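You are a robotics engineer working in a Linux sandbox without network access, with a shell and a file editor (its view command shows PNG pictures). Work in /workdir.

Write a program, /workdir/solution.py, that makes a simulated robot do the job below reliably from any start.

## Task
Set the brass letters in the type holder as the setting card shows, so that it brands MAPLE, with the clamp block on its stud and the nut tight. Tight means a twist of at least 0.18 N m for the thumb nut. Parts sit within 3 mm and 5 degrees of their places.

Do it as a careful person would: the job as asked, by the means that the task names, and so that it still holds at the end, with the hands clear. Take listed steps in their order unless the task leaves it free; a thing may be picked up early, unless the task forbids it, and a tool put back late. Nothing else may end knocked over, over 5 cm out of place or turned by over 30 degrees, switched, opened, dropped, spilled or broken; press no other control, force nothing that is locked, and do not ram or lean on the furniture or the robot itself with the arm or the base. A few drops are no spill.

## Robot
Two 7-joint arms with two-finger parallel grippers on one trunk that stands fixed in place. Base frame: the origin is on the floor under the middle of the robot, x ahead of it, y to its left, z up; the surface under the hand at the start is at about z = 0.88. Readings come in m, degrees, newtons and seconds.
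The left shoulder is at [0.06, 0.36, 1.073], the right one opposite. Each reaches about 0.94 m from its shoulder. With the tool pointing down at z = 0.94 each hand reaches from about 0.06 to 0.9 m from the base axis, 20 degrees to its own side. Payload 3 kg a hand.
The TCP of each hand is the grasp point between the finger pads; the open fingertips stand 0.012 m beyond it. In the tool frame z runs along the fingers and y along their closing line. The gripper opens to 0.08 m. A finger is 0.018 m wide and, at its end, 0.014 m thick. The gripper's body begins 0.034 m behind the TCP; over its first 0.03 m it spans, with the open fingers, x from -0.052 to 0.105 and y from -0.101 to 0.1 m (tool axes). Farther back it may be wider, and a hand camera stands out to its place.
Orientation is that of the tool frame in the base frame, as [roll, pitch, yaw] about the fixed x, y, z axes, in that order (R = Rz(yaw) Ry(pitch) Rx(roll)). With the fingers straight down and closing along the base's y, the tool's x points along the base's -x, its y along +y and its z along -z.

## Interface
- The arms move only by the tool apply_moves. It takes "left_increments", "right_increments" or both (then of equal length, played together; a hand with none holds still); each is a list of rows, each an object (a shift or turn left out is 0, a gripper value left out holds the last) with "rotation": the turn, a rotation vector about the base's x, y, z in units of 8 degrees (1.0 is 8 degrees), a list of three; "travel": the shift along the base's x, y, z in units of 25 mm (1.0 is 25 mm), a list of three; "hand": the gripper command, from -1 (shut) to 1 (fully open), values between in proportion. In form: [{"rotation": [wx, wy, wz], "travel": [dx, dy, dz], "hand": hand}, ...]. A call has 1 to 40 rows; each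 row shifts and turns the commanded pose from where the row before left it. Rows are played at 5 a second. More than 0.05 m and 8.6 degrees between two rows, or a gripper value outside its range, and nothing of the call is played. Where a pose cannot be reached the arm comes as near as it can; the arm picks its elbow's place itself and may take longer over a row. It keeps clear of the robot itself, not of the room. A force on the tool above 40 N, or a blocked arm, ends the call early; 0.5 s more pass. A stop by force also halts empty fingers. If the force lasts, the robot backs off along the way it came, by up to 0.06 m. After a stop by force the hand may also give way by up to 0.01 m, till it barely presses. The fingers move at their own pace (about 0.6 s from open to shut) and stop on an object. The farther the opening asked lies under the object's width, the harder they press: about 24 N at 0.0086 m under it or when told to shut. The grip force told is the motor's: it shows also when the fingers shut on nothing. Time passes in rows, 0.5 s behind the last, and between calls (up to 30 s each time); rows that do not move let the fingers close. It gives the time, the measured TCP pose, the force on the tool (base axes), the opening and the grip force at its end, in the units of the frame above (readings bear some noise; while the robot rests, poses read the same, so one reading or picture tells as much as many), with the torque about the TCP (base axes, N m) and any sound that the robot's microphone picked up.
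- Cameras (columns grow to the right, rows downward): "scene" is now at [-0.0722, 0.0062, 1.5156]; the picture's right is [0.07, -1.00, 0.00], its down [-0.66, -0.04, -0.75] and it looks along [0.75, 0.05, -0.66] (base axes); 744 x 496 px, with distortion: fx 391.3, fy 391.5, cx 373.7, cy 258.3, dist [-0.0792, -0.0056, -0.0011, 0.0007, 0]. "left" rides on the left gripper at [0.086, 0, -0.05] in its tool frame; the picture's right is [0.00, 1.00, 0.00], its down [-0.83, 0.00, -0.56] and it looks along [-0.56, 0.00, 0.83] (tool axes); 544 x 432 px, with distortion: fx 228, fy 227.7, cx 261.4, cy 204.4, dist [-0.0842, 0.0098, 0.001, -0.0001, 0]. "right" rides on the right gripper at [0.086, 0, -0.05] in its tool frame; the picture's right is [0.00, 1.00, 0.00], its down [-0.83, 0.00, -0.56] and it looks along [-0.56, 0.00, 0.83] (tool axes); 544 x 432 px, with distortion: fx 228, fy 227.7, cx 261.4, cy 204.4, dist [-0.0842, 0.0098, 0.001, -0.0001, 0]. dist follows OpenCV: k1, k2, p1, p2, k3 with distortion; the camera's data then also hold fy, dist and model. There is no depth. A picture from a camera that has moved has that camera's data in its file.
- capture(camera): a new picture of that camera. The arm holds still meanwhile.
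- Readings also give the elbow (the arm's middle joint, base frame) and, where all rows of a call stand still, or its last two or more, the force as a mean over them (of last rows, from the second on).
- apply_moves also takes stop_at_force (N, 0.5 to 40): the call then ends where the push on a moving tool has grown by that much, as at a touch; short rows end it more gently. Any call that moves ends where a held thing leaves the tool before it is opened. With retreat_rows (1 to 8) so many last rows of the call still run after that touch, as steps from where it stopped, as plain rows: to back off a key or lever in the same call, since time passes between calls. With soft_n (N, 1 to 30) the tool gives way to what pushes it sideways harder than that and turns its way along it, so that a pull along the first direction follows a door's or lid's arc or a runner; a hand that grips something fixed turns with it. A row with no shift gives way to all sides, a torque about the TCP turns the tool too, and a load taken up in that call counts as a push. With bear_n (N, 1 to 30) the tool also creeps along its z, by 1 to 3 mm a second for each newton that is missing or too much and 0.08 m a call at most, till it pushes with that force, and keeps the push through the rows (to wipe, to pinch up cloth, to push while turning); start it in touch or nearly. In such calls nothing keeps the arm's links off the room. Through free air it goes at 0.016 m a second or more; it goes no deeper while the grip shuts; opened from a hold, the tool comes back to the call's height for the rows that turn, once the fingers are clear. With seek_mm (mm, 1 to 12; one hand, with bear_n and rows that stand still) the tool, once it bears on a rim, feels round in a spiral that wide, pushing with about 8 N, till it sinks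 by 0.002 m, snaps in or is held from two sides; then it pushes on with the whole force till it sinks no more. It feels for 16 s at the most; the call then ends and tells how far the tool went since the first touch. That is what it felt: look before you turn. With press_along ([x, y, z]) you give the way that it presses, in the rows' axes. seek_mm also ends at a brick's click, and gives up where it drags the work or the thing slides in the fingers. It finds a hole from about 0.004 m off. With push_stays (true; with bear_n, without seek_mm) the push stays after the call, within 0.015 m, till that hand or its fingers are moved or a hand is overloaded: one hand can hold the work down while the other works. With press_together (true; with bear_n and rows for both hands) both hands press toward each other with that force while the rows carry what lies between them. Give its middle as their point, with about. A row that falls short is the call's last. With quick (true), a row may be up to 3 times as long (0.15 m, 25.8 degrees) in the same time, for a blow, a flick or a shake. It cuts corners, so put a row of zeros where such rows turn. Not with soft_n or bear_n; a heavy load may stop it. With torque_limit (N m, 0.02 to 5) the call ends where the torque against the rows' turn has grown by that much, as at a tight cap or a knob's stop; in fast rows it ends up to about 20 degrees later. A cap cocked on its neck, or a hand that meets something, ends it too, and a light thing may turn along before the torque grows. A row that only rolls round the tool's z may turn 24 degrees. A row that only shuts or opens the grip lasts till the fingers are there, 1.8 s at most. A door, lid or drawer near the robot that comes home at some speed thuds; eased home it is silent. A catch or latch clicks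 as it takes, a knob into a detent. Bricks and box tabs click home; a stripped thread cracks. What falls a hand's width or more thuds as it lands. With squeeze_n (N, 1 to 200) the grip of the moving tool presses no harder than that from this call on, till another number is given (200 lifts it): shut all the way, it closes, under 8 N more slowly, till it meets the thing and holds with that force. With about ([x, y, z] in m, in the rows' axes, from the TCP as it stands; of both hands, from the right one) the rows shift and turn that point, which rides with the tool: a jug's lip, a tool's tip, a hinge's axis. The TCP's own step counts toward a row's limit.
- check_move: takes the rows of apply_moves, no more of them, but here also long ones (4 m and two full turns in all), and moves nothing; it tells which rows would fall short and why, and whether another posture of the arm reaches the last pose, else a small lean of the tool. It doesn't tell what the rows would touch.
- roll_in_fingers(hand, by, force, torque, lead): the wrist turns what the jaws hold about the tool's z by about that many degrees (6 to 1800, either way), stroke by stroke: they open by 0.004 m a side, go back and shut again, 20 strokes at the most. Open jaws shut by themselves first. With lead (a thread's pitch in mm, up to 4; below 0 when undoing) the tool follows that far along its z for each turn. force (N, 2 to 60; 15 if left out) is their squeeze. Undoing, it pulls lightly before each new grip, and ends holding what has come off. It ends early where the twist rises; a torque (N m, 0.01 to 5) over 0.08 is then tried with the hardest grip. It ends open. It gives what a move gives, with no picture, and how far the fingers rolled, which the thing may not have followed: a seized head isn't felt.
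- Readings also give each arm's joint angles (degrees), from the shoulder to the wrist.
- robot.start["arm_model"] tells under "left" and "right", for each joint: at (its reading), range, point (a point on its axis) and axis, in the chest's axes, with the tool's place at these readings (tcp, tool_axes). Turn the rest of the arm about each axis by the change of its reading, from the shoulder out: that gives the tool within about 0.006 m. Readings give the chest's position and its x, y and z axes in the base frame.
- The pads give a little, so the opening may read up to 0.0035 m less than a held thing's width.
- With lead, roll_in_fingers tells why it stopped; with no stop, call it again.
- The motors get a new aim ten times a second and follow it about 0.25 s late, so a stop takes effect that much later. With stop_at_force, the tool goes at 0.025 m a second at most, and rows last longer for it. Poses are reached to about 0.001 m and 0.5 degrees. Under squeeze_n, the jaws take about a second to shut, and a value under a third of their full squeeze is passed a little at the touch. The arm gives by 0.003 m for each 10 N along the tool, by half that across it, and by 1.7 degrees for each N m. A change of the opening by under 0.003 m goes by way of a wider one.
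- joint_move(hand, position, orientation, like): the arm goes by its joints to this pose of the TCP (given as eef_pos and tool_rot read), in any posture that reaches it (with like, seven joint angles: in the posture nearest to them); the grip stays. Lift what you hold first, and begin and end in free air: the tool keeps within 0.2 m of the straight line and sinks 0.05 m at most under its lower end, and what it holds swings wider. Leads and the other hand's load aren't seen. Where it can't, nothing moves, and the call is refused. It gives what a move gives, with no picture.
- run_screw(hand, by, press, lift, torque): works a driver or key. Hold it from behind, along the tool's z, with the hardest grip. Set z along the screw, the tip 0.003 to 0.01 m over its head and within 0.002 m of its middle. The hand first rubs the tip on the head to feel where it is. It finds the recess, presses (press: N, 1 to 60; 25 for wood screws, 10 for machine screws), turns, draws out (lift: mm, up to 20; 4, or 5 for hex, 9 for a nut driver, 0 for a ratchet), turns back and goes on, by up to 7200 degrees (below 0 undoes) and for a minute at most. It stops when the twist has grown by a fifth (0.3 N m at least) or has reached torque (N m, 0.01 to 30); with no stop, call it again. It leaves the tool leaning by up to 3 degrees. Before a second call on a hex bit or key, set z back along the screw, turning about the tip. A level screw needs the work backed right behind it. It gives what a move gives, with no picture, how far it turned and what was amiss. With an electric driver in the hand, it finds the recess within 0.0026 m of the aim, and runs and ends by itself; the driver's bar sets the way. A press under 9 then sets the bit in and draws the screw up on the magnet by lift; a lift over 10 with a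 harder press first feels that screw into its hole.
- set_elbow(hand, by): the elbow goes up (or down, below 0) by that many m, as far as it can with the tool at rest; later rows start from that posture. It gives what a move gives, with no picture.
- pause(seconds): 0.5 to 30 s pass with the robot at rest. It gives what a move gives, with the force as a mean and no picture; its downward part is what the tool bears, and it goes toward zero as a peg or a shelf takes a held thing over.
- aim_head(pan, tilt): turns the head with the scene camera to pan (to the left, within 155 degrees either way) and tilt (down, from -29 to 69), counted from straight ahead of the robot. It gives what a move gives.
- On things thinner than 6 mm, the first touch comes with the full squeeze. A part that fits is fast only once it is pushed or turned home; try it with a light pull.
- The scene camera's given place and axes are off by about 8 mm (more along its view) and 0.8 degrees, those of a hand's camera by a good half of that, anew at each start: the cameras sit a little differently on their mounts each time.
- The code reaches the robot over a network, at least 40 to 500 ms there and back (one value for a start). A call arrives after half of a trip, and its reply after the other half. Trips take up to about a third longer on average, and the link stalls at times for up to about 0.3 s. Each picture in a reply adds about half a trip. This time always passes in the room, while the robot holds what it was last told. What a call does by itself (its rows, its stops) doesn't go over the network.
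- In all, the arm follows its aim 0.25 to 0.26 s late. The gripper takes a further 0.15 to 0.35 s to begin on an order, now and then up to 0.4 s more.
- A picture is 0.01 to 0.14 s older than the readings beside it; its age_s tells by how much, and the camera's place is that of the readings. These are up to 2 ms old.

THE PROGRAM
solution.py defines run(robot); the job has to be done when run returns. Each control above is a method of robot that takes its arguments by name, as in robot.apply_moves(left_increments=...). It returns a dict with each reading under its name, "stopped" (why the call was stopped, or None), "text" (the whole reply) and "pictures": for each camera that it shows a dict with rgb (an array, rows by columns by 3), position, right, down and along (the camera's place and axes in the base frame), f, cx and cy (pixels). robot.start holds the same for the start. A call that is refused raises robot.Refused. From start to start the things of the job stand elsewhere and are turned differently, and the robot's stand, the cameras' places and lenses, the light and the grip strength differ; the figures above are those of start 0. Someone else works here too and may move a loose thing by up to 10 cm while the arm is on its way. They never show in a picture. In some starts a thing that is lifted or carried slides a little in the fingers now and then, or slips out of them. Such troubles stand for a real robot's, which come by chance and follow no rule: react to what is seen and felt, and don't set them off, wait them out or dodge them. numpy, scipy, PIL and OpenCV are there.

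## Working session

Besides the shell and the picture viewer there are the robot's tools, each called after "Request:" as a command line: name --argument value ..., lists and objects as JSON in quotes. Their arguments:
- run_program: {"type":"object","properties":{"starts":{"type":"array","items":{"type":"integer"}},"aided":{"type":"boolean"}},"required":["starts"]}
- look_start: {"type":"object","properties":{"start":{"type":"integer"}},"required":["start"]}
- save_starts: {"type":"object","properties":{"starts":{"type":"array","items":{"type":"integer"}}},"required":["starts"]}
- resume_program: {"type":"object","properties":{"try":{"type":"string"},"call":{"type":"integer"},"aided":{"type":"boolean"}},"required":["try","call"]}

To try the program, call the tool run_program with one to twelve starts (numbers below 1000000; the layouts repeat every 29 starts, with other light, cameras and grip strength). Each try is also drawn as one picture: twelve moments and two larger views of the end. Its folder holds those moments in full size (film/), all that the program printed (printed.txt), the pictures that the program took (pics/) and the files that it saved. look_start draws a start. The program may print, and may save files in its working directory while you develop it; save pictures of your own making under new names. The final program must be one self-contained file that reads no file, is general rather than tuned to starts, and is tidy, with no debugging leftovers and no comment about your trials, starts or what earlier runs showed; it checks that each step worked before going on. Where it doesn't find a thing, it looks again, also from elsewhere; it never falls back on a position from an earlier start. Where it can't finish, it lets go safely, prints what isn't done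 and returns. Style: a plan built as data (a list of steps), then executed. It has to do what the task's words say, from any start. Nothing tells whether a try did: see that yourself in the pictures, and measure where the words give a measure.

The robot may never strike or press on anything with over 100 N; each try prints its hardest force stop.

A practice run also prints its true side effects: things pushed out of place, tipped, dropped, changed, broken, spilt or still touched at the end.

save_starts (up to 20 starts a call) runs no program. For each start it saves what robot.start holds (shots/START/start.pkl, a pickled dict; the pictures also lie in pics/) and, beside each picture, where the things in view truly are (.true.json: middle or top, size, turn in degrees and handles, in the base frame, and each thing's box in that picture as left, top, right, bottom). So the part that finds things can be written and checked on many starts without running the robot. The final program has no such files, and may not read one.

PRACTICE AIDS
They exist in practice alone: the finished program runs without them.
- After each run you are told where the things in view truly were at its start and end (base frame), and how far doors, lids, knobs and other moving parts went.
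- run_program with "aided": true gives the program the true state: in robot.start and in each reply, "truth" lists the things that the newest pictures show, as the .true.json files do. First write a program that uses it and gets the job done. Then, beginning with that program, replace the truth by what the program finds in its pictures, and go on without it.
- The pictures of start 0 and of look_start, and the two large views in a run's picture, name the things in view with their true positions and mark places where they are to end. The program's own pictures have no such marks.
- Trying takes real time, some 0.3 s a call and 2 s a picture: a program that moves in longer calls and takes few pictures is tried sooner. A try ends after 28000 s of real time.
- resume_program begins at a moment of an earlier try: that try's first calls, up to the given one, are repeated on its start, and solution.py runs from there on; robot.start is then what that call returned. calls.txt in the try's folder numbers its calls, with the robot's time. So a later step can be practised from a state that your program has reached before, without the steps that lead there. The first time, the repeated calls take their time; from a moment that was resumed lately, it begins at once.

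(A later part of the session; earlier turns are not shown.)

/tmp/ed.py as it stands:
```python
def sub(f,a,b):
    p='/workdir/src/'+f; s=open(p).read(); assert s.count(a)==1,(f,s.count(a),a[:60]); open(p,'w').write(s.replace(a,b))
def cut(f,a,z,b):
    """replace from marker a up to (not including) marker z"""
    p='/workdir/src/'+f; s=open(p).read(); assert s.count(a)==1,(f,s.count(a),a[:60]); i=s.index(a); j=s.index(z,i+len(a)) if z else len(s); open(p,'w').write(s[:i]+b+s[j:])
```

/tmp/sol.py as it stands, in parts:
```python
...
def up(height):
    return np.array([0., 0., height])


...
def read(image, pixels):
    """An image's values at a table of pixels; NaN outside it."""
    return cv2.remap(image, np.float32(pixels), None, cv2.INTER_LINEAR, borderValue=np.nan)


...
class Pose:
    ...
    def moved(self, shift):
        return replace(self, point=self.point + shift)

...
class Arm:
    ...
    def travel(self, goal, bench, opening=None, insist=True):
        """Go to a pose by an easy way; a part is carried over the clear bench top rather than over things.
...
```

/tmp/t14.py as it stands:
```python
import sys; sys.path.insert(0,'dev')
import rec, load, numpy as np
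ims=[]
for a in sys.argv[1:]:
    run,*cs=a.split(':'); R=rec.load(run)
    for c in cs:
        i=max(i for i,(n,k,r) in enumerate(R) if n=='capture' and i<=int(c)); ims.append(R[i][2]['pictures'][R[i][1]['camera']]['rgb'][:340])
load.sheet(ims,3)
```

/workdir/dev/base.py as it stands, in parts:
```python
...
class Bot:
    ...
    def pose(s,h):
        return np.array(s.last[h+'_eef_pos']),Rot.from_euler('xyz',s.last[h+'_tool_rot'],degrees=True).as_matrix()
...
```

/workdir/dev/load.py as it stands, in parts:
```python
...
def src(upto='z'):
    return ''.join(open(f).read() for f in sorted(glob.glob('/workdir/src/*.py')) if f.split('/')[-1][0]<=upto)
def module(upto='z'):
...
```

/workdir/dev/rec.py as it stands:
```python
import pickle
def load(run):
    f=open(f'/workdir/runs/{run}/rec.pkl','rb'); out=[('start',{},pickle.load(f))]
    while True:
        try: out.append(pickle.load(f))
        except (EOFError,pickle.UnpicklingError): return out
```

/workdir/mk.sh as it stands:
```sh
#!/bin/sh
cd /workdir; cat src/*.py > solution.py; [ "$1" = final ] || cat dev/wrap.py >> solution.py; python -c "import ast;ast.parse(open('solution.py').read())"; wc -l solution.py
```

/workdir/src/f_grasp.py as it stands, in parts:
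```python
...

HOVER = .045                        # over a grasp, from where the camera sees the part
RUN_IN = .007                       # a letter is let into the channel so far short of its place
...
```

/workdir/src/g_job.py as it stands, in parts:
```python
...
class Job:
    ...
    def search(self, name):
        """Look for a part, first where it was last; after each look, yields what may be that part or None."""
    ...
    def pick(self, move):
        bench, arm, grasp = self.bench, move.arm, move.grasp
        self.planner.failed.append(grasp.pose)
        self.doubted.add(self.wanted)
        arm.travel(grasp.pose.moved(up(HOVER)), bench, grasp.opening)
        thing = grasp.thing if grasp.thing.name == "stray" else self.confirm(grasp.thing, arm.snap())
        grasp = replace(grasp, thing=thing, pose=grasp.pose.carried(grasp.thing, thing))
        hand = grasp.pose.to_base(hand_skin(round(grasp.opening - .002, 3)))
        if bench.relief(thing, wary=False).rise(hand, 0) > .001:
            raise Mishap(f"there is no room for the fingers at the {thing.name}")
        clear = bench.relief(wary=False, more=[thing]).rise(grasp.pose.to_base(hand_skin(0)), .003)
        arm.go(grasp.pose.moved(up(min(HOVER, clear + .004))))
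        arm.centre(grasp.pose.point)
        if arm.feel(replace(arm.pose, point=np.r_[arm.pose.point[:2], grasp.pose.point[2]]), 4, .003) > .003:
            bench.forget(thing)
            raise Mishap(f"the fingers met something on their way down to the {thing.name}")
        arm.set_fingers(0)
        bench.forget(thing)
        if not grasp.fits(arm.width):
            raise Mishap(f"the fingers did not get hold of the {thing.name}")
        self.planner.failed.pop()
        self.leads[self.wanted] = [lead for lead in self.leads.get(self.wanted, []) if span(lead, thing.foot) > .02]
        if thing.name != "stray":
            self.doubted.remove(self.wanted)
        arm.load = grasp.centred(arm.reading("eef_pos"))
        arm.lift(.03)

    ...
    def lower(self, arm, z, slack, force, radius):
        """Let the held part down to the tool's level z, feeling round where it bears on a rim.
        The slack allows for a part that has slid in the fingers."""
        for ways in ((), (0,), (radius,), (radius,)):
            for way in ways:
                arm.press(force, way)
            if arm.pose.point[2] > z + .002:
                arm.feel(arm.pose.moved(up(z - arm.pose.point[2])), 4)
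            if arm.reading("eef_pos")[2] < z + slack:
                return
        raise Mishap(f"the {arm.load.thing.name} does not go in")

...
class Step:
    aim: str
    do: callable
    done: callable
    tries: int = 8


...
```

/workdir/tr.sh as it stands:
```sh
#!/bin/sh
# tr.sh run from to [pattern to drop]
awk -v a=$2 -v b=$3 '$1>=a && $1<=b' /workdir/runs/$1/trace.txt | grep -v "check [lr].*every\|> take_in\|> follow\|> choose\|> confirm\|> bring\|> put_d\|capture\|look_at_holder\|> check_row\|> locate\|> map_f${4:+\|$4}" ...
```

```bash
cd /workdir; grep -n "limit\b.*N\|passed its" runs/035_start401/trace.txt | cut -c1-250; n=$(grep "passed its" runs/035_start401/trace.txt | head -1 | awk '{print $1}'); ./tr.sh 035_start401 $((n-14)) $((n+6)) take_in
```

```text
502:312  688     apply r 8 {'bear_n': 6, 'seek_mm': 4} [0.4551, -0.0757, 0.9263] [-180.0, 0.1, -89.7] F [0.4, -0.3, -1.4] M 0.01 w 0.0211 37.0 stopped in row 5 (right hand): the force on the tool passed its limit at 40 N (the reading 
298 659 apply r 4 [.5757,-.2797,.9081] [179.9,.0,-9.3] F [.0,.3,-.3] M -.02 w .034 .1 
299 661 apply r 3 [.5765,-.2785,.9091] [179.9,.0,-9.8] F [.0,-.6,-.8] M .05 w .034 .1 
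300 663 apply r 6 {'f': 4} [.577,-.2777,.8981] [179.9,.0,-9.8] F [-.6,.8,.4] M .01 w .034 .1 
301 665 apply r 3 {'squeeze_n': 40} [.5771,-.2776,.8983] [179.9,.1,-9.8] F [.1,.2,.4] M .01 w .0211 36.8 
302 667 apply r 6 [.5775,-.2779,.9276] [179.9,.0,-9.8] F [-.1,.8,-.9] M .01 w .0211 37.3 
304 670 apply r 3 [.5774,-.2778,.937] [179.9,.0,-9.8] F [-.4,-.3,-1.0] M -.02 w .0211 37.2 
305 674 apply r 17 [.4564,-.074,.9748] [-180.0,-.1,-90.1] F [-.7,.4,-1.5] M -.04 w .0211 37.1 
306 674 HELD clamp [.3 .4 .5] tilt 0
306 674 < follow_holder holder[.4545,-.0287,.88] -89.4 s0.61/.26
307 677 apply r 5 [.4543,-.0745,.9509] [-180.0,-.1,-89.7] F [.1,1.1,-.6] M .07 w .0211 36.9 
308 679 apply r 3 [.4553,-.0752,.9504] [-180.0,-.1,-89.7] F [.3,-.1,.2] M .0 w .0211 36.7 
308 679 < bring_over P[.455,-.0751,.9203] 91 0
309 682 apply r 14 {'f': 4} [.455,-.0752,.9324] [-180.0,.0,-89.7] F [-.1,.1,.0] M -.03 w .0211 36.6 STOP12 force
310 685 apply r 8 {'bear_n': 6} [.4551,-.0753,.9323] [-180.0,.2,-89.7] F [-.4,.8,3.9] M .0 w .0211 36.8 
311 686 apply r 5 {'f': 4} [.455,-.0754,.9324] [-180.0,.1,-89.7] F [-1.4,.0,-.4] M .0 w .0211 36.5 STOP2 force
312 688 apply r 8 {'bear_n': 6,'seek_mm': 4} [.4551,-.0757,.9263] [-180.0,.1,-89.7] F [.4,-.3,-1.4] M .01 w .0211 37.0 STOP5 the force on the tool passed its limit at 40 N (the reading 
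313 690 apply r 3 {'squeeze_n': 40} [.4551,-.0757,.9263] [-180.0,.1,-89.7] F [-.2,-.2,-.1] M .0 w .0343 .0 
314 692 apply r 6 [.4547,-.0761,.9558] [-180.0,.1,-89.7] F [.1,-.2,-.9] M -.03 w .0343 .0 
316 694 apply r 3 [.4547,-.076,.959] [-180.0,.1,-89.7] F [-.4,-.5,-.8] M -.02 w .0343 .1 
317 698 apply r 16 [.512,-.0718,.9901] [-179.9,.0,-179.5] F [.2,.9,-.3] M .0 w .0343 .0 
318 698 < follow_holder holder[.4561,-.0279,.88] -89.8 s0.64/.17
318 698 < locate nut[.463,-.1508,.88] 8.3 s0.72/.13
```

```bash
cd /workdir; grep "confirm\|< choose\|< examine\|< rummage" runs/035_start410/trace.txt | head -36 | sed 's/\b0\.\([0-9]\)/.\1/g; s/, /,/g' | grep -v "> confirm" | cut -c1-190
```

```text
 56  147 < examine block[.7119,-.0435,.88] 178.2 s0.77/.15 [25.  21.2 23. ] face=True
 57  147 < choose <right block[.7119,-.0435,.88] 178.2 s0.77/.15 [25.  21.2 23. ] face=True P[.7044,-.0433,.9027] -2 -25 o0.033 -> P[.7727,-.1332,.9116] -80 55 c2.6 shift>
 60  155 < confirm block[.7119,-.0435,.88] 178.2 s0.77/.15 [25.  21.2 23. ] face=True
 92  226 < examine block[.8249,-.0307,.88] -3.4 s0.83/.24 [25.  15.2 21.9] face=True
 97  242 < choose <right block[.8249,-.0307,.88] -3.4 s0.83/.24 [25.  15.2 21.9] face=True P[.8233,-.0306,.9017] 177 27 o0.027 -> P[.702,-.1072,.9017] 140 27 c2.7 shift>
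100  252 ! confirm the block is not where it was
127  327 < examine block[.8226,-.1075,.88] -3.6 s0.76/.15 [25.  15.5 22.2] face=True
137  347 < rummage block[.8226,-.1075,.88] -3.6 s0.76/.15 [25.  15.5 22.2] face=True
140  347 < choose <right block[.8226,-.1075,.88] -3.6 s0.76/.15 [25.  15.5 22.2] face=True P[.821,-.1074,.902] 176 27 o0.027 -> P[.702,-.1072,.902] 140 27 c1.2 shift>
143  366 < confirm block[.8226,-.1075,.88] -3.6 s0.76/.15 [25.  15.5 22.2] face=True
177  432 < examine block[.7029,-.1063,.88] -39.8 s0.79/.16 [25.  15.5 21.9] face=True
179  432 < choose <right block[.7029,-.1063,.88] -39.8 s0.79/.16 [25.  15.5 21.9] face=True P[.7087,-.1111,.9015] 140 -25 o0.027 -> P[.6238,-.1844,.9034] 60 55 c10.8 shift>
182  442 < confirm block[.7029,-.1063,.88] -39.8 s0.79/.16 [25.  15.5 21.9] face=True
203  489 < choose <left E[.6197,-.1915,.88] 150.4 s0.96/.15 P[.623,-.1858,.9088] -120 -27 o0.028 -> P[.6622,-.104,.9088] -40 -27 c5.9 shift>
206  498 ! confirm the E is not where it was
229  546 < rummage E[.6196,-.1911,.88] 148.3 s0.87/.28
234  568 < choose <left E[.6196,-.1911,.88] 148.3 s0.87/.28 P[.6231,-.1855,.9088] -122 -27 o0.028 -> P[.6622,-.104,.9088] -40 -27 c14.0 shift>
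237  577 ! confirm the E is not where it was
261  631 < rummage E[.6202,-.1912,.88] 148.2 s0.86/.28
265  653 < choose <left E[.6202,-.1912,.88] 148.2 s0.86/.28 P[.6236,-.1856,.9088] -122 -27 o0.028 -> P[.6622,-.104,.9088] -40 -27 c22.0 shift>
268  662 ! confirm the E is not where it was
291  711 < rummage E[.6196,-.1913,.88] 149.1 s0.86/.29
296  734 < choose <left E[.6196,-.1913,.88] 149.1 s0.86/.29 P[.623,-.1856,.9088] -121 -27 o0.028 -> P[.6622,-.104,.9088] -40 -27 c29.9 shift>
299  745 ! confirm the E is not where it was
323  800 < rummage E[.6195,-.1911,.88] 148.5 s0.86/.29
327  819 < choose <left E[.6195,-.1911,.88] 148.5 s0.86/.29 P[.623,-.1855,.9088] -122 -27 o0.028 -> P[.6622,-.104,.9088] -40 -27 c38.0 shift>
330  828 ! confirm the E is not where it was
```

```bash
cd /workdir; grep "confirm\|< choose\|< examine\|< rummage" runs/035_start410/trace.txt | awk '$1>330 && $1<420' | sed 's/\b0\.\([0-9]\)/.\1/g; s/, /,/g' | grep -v "> confirm" | cut -c1-190; grep "passed its" runs/035_start401/trace.txt | cut -c150-; python - <<'E'
import sys; sys.path.insert(0,'/workdir/dev')
import rec
R=rec.load('035_start401'); print(R[312][2]['text'][:700])
E
n=$(grep "> recover" runs/035_start24/trace.txt | head -1 | awk '{print $1}'); ./tr.sh 035_start24 $((n-12)) $((n)) take_in; python /tmp/t14.py 035_start410:206:237:200
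```

```text
359  907 < choose <left E[.6194,-.1911,.88] 148.5 s0.86/.29 P[.6228,-.1855,.9088] -121 -27 o0.028 -> P[.6622,-.104,.9088] -40 -27 c45.9 shift>
362  920 < confirm E[.6195,-.1914,.88] 150.3 s0.95/.19
380  953 < choose <left E[.6682,-.1087,.88] -130.0 s0.94/.17 P[.6669,-.1102,.906] -130 0 o0.034 -> P[.6557,.0828,.928] -90 0 c1.0 seat>
383  960 < confirm E[.6681,-.1092,.88] -130.2 s0.88/.17
414 1017 < choose <left L[.8112,.209,.88] 94.3 s0.94/.17 P[.8103,.2089,.9079] -176 15 o0.027 -> P[.6666,-.1089,.9079] -140 15 c2.9 shift>
417 1034 < confirm L[.8111,.2088,.88] 94.4 s0.96/.16
 row 5 (right hand): the force on the tool passed its limit at 40 N (the reading 
clock: 688.0
left_eef_pos: [0.2993, 0.58, 1.1696]
left_tool_rot: [180.0, 0.1, 179.8]
left_contact_force: [-0.5, -0.3, -0.9]
left_mean force: [0.14, -0.15, 0.13]
left_moment: [0.01, -0.01, -0.01]
left_gripper_width: 0.0801
left_grasp_force: 0.1
left_joint angles: [-24.6, -44.5, -13.4, 142.6, -9.4, 81.1, -32.9]
left_elbow: [-0.0974, 0.3083, 1.3524]
right_eef_pos: [0.4551, -0.0757, 0.9263]
right_tool_rot: [-180.0, 0.1, -89.7]
right_contact_force: [0.4, -0.3, -1.4]
right_mean force: [0.07, 0.64, 0.18]
right_moment: [-0.02, 0.02, 0.01]
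right_gripper_width: 0.0211
right_grasp_force: 37.0
right_joint angles: [16.1, 2.8, 19.6, 139.3, -1.3, 38.0, -53.6]
right_elbow: [0.1441, -0.3084, 1.3858]
right jo
250 464 apply r 17 [.4551,-.0739,.9759] [-179.9,.1,-90.1] F [-.2,.0,-1.2] M .01 w .0218 32.6 
251 464 HELD clamp [-.2 .1 0. ] tilt 0
251 464 < follow_holder holder[.4547,-.028,.88] -89.9 s0.72/.25
252 466 apply r 5 [.4553,-.0751,.9503] [-179.9,.1,-89.6] F [-.1,.5,-1.8] M -.02 w .0218 33.1 
253 468 apply r 3 [.4554,-.0752,.9496] [-179.9,.1,-89.6] F [-.2,-.3,-1.8] M .01 w .0218 32.5 
254 469 apply r 3 [.4545,-.0752,.9495] [-179.9,.1,-89.6] F [-.2,.2,-1.1] M -.02 w .0218 33.1 
255 470 apply r 3 [.4538,-.0735,.9493] [180.0,.1,-89.6] F [.2,-.8,-1.3] M .0 w .0218 33.4 
255 470 < bring_over P[.4548,-.0747,.9199] 90 0
256 472 apply r 14 {'f': 4} [.4544,-.0747,.9431] [-179.9,.1,-89.6] F [-.4,.1,-.8] M .02 w .0218 32.9 STOP6 force
257 474 apply r 8 {'bear_n': 6} [.4541,-.0747,.933] [-179.9,.0,-89.7] F [1.8,-3.6,-.3] M .01 w .0218 32.4 
258 475 apply r 6 {'f': 4} [.4546,-.0746,.932] [-180.0,.0,-89.6] F [-2.0,-3.9,-.7] M .01 w .0218 32.4 STOP3 force
259 481 apply r 8 {'bear_n': 6,'seek_mm': 4} [.4537,-.0765,.9318] [-179.9,.2,-88.8] F [.4,1.0,1.6] M -.01 w .0218 32.9 STOP8 sank [-.0008,-.0019,.0001]
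260 482 apply r 5 {'f': 4} [.4538,-.0763,.9318] [-179.9,.2,-88.8] F [-.2,-.9,.1] M .01 w .0218 33.1 STOP3 force
261 486 apply r 8 {'bear_n': 6,'seek_mm': 4} [.4533,-.0781,.932] [-179.9,.2,-88.9] F [-.3,.5,1.2] M -.01 w .0218 33.2 STOP8 sank [-.0009,-.0018,.0]
262 488 apply r 5 {'f': 4} [.4533,-.0781,.932] [-179.9,.2,-88.8] F [.5,.5,.7] M -.01 w .0218 33.0 STOP3 force
262 488 > recover
```

View /workdir/v/a.png

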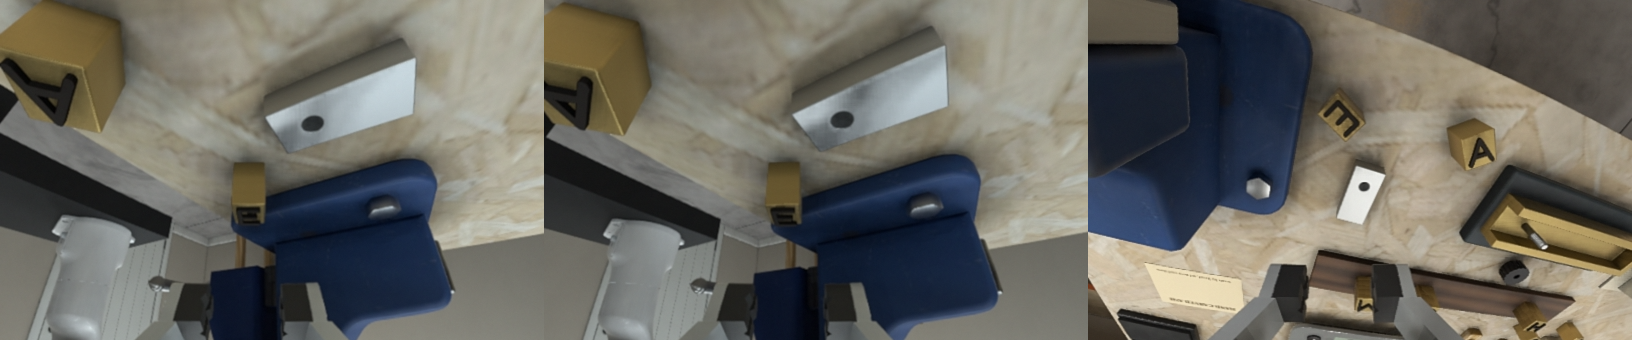

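```bash
cd /workdir; cat > /tmp/t43.py <<'E'
import re,glob,collections,sys
C=collections.defaultdict(collections.Counter)
for f in sorted(sum((glob.glob(f'runs/{p}*/trace.txt') for p in sys.argv[1:]),[])):
    L=open(f).read().splitlines()
    for i,l in enumerate(L):
        m=re.search(r'> bring_over <\w+ (\w+)\[',l)
        if not m: continue
        name=m[1] if m[1] in('clamp','nut') else 'letter'
        j=next((j for j in range(i,min(len(L),i+30)) if '< bring_over' in L[j] or '! bring' in L[j]),None)
        if j is None or '!' in L[j]: continue
        z0=float(re.search(r'P\[[^,]+,[^,]+, ([\d.]+)',L[j])[1]); seq=[]
        for k in L[j+1:j+12]:
            if 'stop_at_force\': 4' in k: t='f'
            elif 'seek_mm' in k: t='S'
            elif 'bear_n' in k: t='b'
            else: break
            z=float(re.search(r'\[[^,]+,[^,]+, ([\d.]+)\]',k)[1]); seq.append((t,round((z-z0)*1000)))
        C[name][''.join(t for t,_ in seq)]+=1
        if len(seq)>1 and (name=='clamp' or any(t=='S' for t,_ in seq)): print(f.split('/')[1],L[j].split()[0],m[1],*(f'{t}{z}' for t,z in seq))
for n in C: print(n,dict(C[n]))
E
python /tmp/t43.py 02[4-9] 03
```

```text
024_start10 83 nut f12 b12 f12 S6 f6
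024_start16 84 clamp f12 b12 f12 S6
025_start33 415 clamp f13 b12 f12 S6
025_start33 444 nut f12 b12 f12 S6 f6
025_start47 418 clamp f23 b12 f12 S6
025_start47 445 nut f12 b12 f11 S6 f6
025_start8 333 clamp f12 b12 f12 S7
025_start8 362 nut f12 b12 f12 S6 f6
026_start38 313 clamp f12 b12 f12 S6
026_start38 339 nut f12 b12 f12 S6 f6
026_start46 380 clamp f14 b14 f13 S7
027_start40 383 clamp f25 b24 f24 S7
027_start40 409 nut f12 b12 f12 S6 f6
027_start59 415 clamp f23 b12 f12 S6
027_start60 238 M f12 b12 f12 S0
027_start60 320 clamp f12 b12 f12 S6
027_start61 242 clamp f12 b12 f12 S7
027_start63 307 nut f12 b12 f12 S6 f6
027_start64 218 clamp f12 b12 f12 S6
027_start64 283 nut f12 b12 f12 S6 f6
027_start65 296 clamp f12 b7
027_start70 316 clamp f25 b24 f24 S6
027_start70 345 nut f12 b12 f12 S6 f6
027_start71 258 nut f12 b12 f12 S6 f6
027_start72 407 clamp f25 b24 f24 S11 f11 S6
028_start66 395 clamp f12 b12 f12 S5
028_start66 423 nut f12 b12 f12 S6 f6
028_start68 316 clamp f11 b6
028_start68 340 nut f12 b12 f12 S6 f6
028_start73 408 clamp f12 b12 f12 S7
028_start73 467 nut f12 b12 f12 S0
028_start73 572 nut f12 b12 f12 S6 f6
028_start77 479 clamp f12 b12 f12 S6
028_start77 506 nut f12 b12 f12 S6 f6
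032_start291 238 clamp f12 b12 f12 S5
032_start291 265 nut f12 b12 f12 S6 f6
032_start305 409 clamp f23 b12 f12 S6
032_start305 437 nut f12 b12 f12 S6 f6
032_start319 342 nut f12 b12 f12 S6 f6
032_start322 291 clamp f12 b12 f12 S5
032_start326 279 nut f12 b12 f12 S6 f6
032_start327 327 nut f12 b12 f12 S6 f6
032_start332 57 E f12 b12 f12 S0
032_start332 167 A f12 b11 f10 S0
032_start332 347 clamp f12 b4
032_start62 649 clamp f24 b12 f12 S5
032_start62 700 nut f12 b12 f12 S6 f6
034_start20 603 nut f12 b12 f12 S6 f6
034_start23 221 clamp f24 b12 f12 S6
034_start23 248 nut f12 b12 f12 S6 f6
034_start24 298 clamp f25 b24 f24 S12 f12 S7
034_start24 326 nut f12 b12 f12 S6 f6
035_start20 399 clamp f25 b25 f24 S11 f7
035_start20 431 nut f12 b12 f12 S6 f6
035_start24 255 clamp f23 b13 f12 S12 f12 S12 f12
035_start24 295 clamp f12 b12 f12 S6
035_start24 322 nut f12 b12 f12 S6 f6
035_start401 308 clamp f12 b12 f12 S6
035_start401 335 nut f12 b12 f12 S6 f6
035_start402 156 P f12 b12 f12 S0
035_start402 304 clamp f12 b12 f12 S7
035_start403 261 clamp f12 b12 f12 S7
035_start403 290 nut f12 b12 f12 S6 f6
035_start404 379 clamp f12 b6
035_start404 403 nut f12 b12 f12 S6 f6
035_start405 243 clamp f12 b12 f12 S6
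035_start406 279 clamp f12 b12 f12 S6
035_start406 305 nut f12 b12 f12 S6 f6
035_start407 250 nut f12 b12 f12 S6 f6
035_start408 267 clamp f11 b5
035_start408 294 nut f12 b12 f12 S6 f6
035_start409 448 clamp f12 b12 f12 S7
035_start409 473 nut f12 b12 f12 S6 f6
035_start410 595 clamp f12 b12 f12 S6
035_start410 621 nut f12 b12 f12 S6 f6
clamp {'f': 10, 'fbfS': 28, 'fb': 5, 'fbfSfS': 2, 'fbfSf': 1, 'fbfSfSf': 1}
nut {'fbfSf': 33, 'f': 9, 'fbf': 5, 'fbfS': 1}
letter {'f': 170, 'fb': 49, 'fbf': 5, 'fbfS': 4}
```

```bash
cd /workdir; cat > /tmp/t44.py <<'E'
import sys,re,glob; sys.path.insert(0,'/workdir/dev')
import rec,numpy as np
N=dict(clamp='clamp block',nut='thumb nut')
for f in sorted(sum((glob.glob(f'runs/{p}*/trace.txt') for p in sys.argv[1:]),[])):
    L=open(f).read().splitlines(); R=None
    for i,l in enumerate(L):
        if '! confirm' in l:
            m=re.search(r'> confirm (\w+)(\[.*?\]) (-?[\d.]+)',next(k for k in L[i::-1] if '> confirm' in k))
            tilt=re.search(r'P\[.*?\] -?\d+ (-?\d+)',next(k for k in L[i::-1] if '< choose' in k))[1]
            R=R or rec.load(f.split('/')[1]); c=int(l.split()[0]); p=np.array(eval(m[2]))
            T=[t for t in R[c][2].get('truth',[]) if m[1]=='block' and 'letter' in t['name'] or t['name']==N.get(m[1],f'letter {m[1].lower()} type')]
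            d=min([np.hypot(*(np.array(t['centre'])-p)[:2]) for t in T],default=9)
            if d<.01: print(f.split('/')[1],c,m[1],'tilt',tilt,'truly there',round(d,4))
E
python /tmp/t44.py 02[4-9] 03; n=$(grep "! check_row" runs/035_start404/trace.txt | head -1 | awk '{print $1}'); ./tr.sh 035_start404 $((n-22)) $((n)) take_in;  python /tmp/t14.py 035_start404:$((n-16)):$((n-3)):$n
```

```text
025_start33 153 E tilt -27 truly there 0.0004
027_start60 255 clamp tilt 40 truly there 0.0003
027_start70 254 clamp tilt 0 truly there 0.0005
032_start322 307 nut tilt 0 truly there 0.0003
032_start332 256 clamp tilt 15 truly there 0.0007
032_start332 283 clamp tilt 40 truly there 0.0008
032_start62 164 E tilt -27 truly there 0.0002
034_start20 418 clamp tilt 40 truly there 0.0003
034_start20 483 clamp tilt 40 truly there 0.0006
034_start24 236 clamp tilt 0 truly there 0.0003
035_start404 280 M tilt 0 truly there 0.0036
035_start410 206 E tilt -27 truly there 0.0006
035_start410 237 E tilt -27 truly there 0.001
035_start410 268 E tilt -27 truly there 0.0008
035_start410 299 E tilt -27 truly there 0.0008
035_start410 330 E tilt -27 truly there 0.001Traceback (most recent call last):
  File "/tmp/t14.py", line 7, in <module>
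    i=max(i for i,(n,k,r) in enumerate(R) if n=='capture' and i<=int(c)); ims.append(R[i][2]['pictures'][R[i][1]['camera']]['rgb'][:340])
ValueError: max() iterable argument is empty
```

View /workdir/v/a.png

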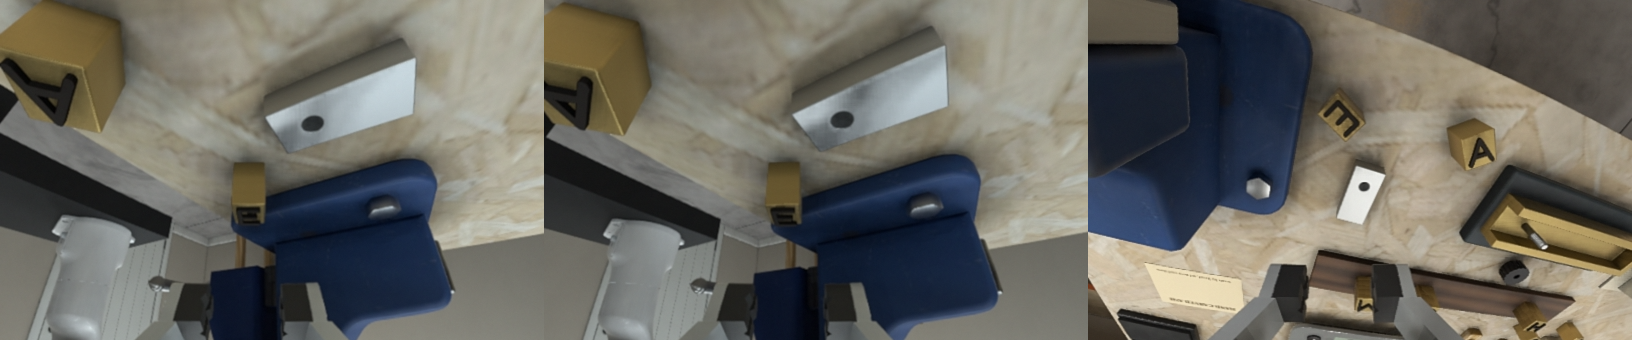

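```bash
cd /workdir; n=$(grep "> recover" runs/035_start404/trace.txt | head -1 | awk '{print $1}'); ./tr.sh 035_start404 $((n-20)) $((n)) take_in | cut -c1-130; ./tr.sh 035_start404 276 280 | cut -c1-260; python /tmp/t14.py 035_start404:$((n-12)):$n:280
```

```text
 78 191 apply l 3 {'squeeze_n': 40} [.5749,.0006,.9055] [179.8,-.3,-31.5] F [-.8,-.3,-.2] M -.04 w .0213 34.2 
 79 193 apply l 6 [.5756,-.0008,.9359] [179.8,-.3,-31.5] F [.2,.1,-1.3] M -.02 w .0213 33.8 
 81 196 apply l 3 [.5749,-.0002,.9381] [179.8,-.3,-31.5] F [.1,-1.0,-.5] M .01 w .0213 34.3 
 82 202 apply l 27 [.5059,.1177,.9727] [179.9,-.1,89.7] F [-.2,-.2,-.3] M .0 w .0213 34.3 
 83 202 HELD L [-.3 .1 .7] tilt 0
 83 202 < follow_holder holder[.5051,.0704,.88] -90.0 s0.49/.27
 84 205 apply l 5 [.5046,.1108,.9454] [179.9,-.1,90.2] F [.9,.6,-1.0] M -.02 w .0213 33.8 
 85 206 apply l 3 [.5059,.1104,.9453] [179.9,-.1,90.2] F [-.3,.0,-.8] M .01 w .0213 34.2 
 86 208 apply l 3 [.5048,.1117,.9446] [179.9,-.1,90.2] F [-.2,-.5,-1.1] M .01 w .0213 34.0 
 87 209 apply l 3 [.5057,.1107,.9445] [179.9,-.1,90.2] F [-.5,.1,-.2] M .0 w .0213 33.4 
 87 209 < bring_over P[.5051,.1108,.9275] -90 0
 88 211 apply l 12 {'f': 4} [.5054,.1096,.9351] [-179.9,-.2,90.2] F [-.5,.2,-.3] M .01 w .0213 33.9 STOP7 force
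 89 213 apply l 3 [.5053,.1096,.9356] [179.9,-.3,90.1] F [-3.1,.1,-.9] M -.03 w .0213 33.9 
 90 217 apply l 20 {'f': 3.5} [.5049,.1172,.9354] [179.7,-.2,90.1] F [-1.0,-.3,.3] M -.04 w .0214 33.9 STOP16 force
 91 219 apply l 7 {'f': 5} [.5051,.1174,.9363] [-179.9,.0,89.9] F [.1,-1.3,-.9] M -.01 w .0213 33.9 STOP6 force
 92 221 apply l 7 {'f': 7} [.5046,.1181,.9366] [180.0,.4,89.8] F [.2,-6.2,-1.1] M .0 w .0213 34.1 
 93 224 apply l 3 {'squeeze_n': 40} [.5047,.1179,.9365] [-179.9,.4,89.8] F [-.2,-.7,.0] M -.01 w .0343 .0 
 94 226 apply l 6 [.5055,.1206,.9664] [-179.9,-.1,89.8] F [.8,-.5,-.2] M -.01 w .0343 .1 
 96 228 apply l 3 [.5055,.1195,.9677] [-179.9,-.1,89.8] F [-.1,.5,-.5] M .02 w .0343 .2 
 97 232 apply l 16 [.5605,.1081,.9905] [180.0,.2,-179.9] F [.4,-.9,-.3] M .0 w .0343 .1 
 98 232 < follow_holder holder[.5066,.0711,.88] -90.2 s0.51/.17
 98 232 > recover
276 590 < take_in [nut[.4365,.0321,.88] 4.6 s0.77/.20,H[.6309,.1295,.888] 89.1 s0.92/.13,S[.6322,-.0151,.888] -88.1 s0.94/.11,clamp[.5665,-.0588,.88] 65.0 s0.74/.18,M[.5847,.0955,.88] 67.0 s0.97/.19]
276 590 < locate M[.5847,.0955,.88] 67.0 s0.97/.19
277 590 < choose <left M[.5847,.0955,.88] 67.0 s0.97/.19 P[.5847,.0955,.906] 67 0 o0.034 -> P[.5066,.0638,.928] -90 0 c0.9 seat>
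279 597 apply l 17 [.5846,.0952,.9516] [-179.5,-.2,-113.1] F [.2,-.3,.2] M -.03 w .0345 .1 
280 597 < take_in [nut[.4365,.0321,.88] 4.6 s0.77/.20,H[.6309,.1295,.888] 89.1 s0.92/.13,clamp[.5665,-.0588,.88] 65.0 s0.74/.18,S[.6318,-.0142,.888] 92.8 s0.89/.17,block[.5894,.097,.88] -6.3 s0.61/.19 [24. 25.9
280 597 ! confirm the M is not where it was
280 597 > recover
```

View /workdir/v/a.png

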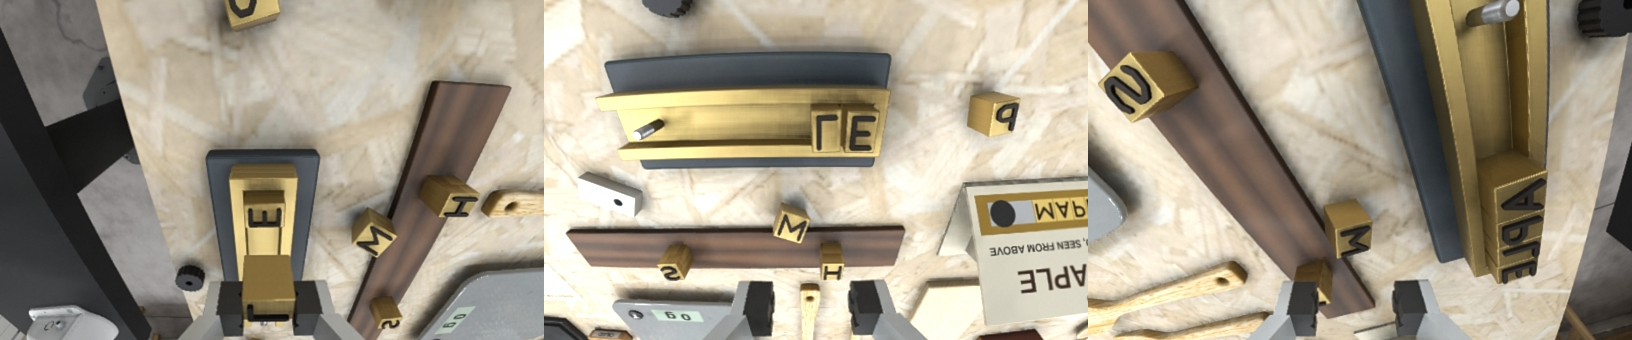

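```bash
cd /workdir; cat >> /tmp/ed.py <<'E'
def rep(old,new):
    import glob
    fs=[f for f in glob.glob('/workdir/src/*.py') if old in open(f).read()]
    assert len(fs)==1,(old,fs); s=open(fs[0]).read(); assert s.count(old)==1; open(fs[0],'w').write(s.replace(old,new))
E
python - <<'E'
import sys; sys.path.insert(0,'/tmp')
from ed import *
rep("""        The slack allows for a part that has slid in the fingers.\"\"\"""","""        Once it has been pressed, the slack allows for its having slid in the fingers.\"\"\"""")
rep("""[2] < z + slack:""","""[2] < z + (slack if ways else .003):""")
rep("""        arm.travel(grasp.pose.moved(up(HOVER)), bench, grasp.opening)""",
"""        arm.travel(grasp.pose.moved(up(HOVER - .0014 * min(0, grasp.pose.tilt))), bench, grasp.opening)""")
rep("""HOVER = .045                        # over a grasp, from where the camera sees the part""",
    """HOVER = .045                        # over a grasp, from where the camera sees the part; more if a tilt lowers it""")
rep("    tries: int = 8","    tries: int = 12")
E
./mk.sh; awk 'length>120' src/*.py
```

```text
2077 solution.py
```

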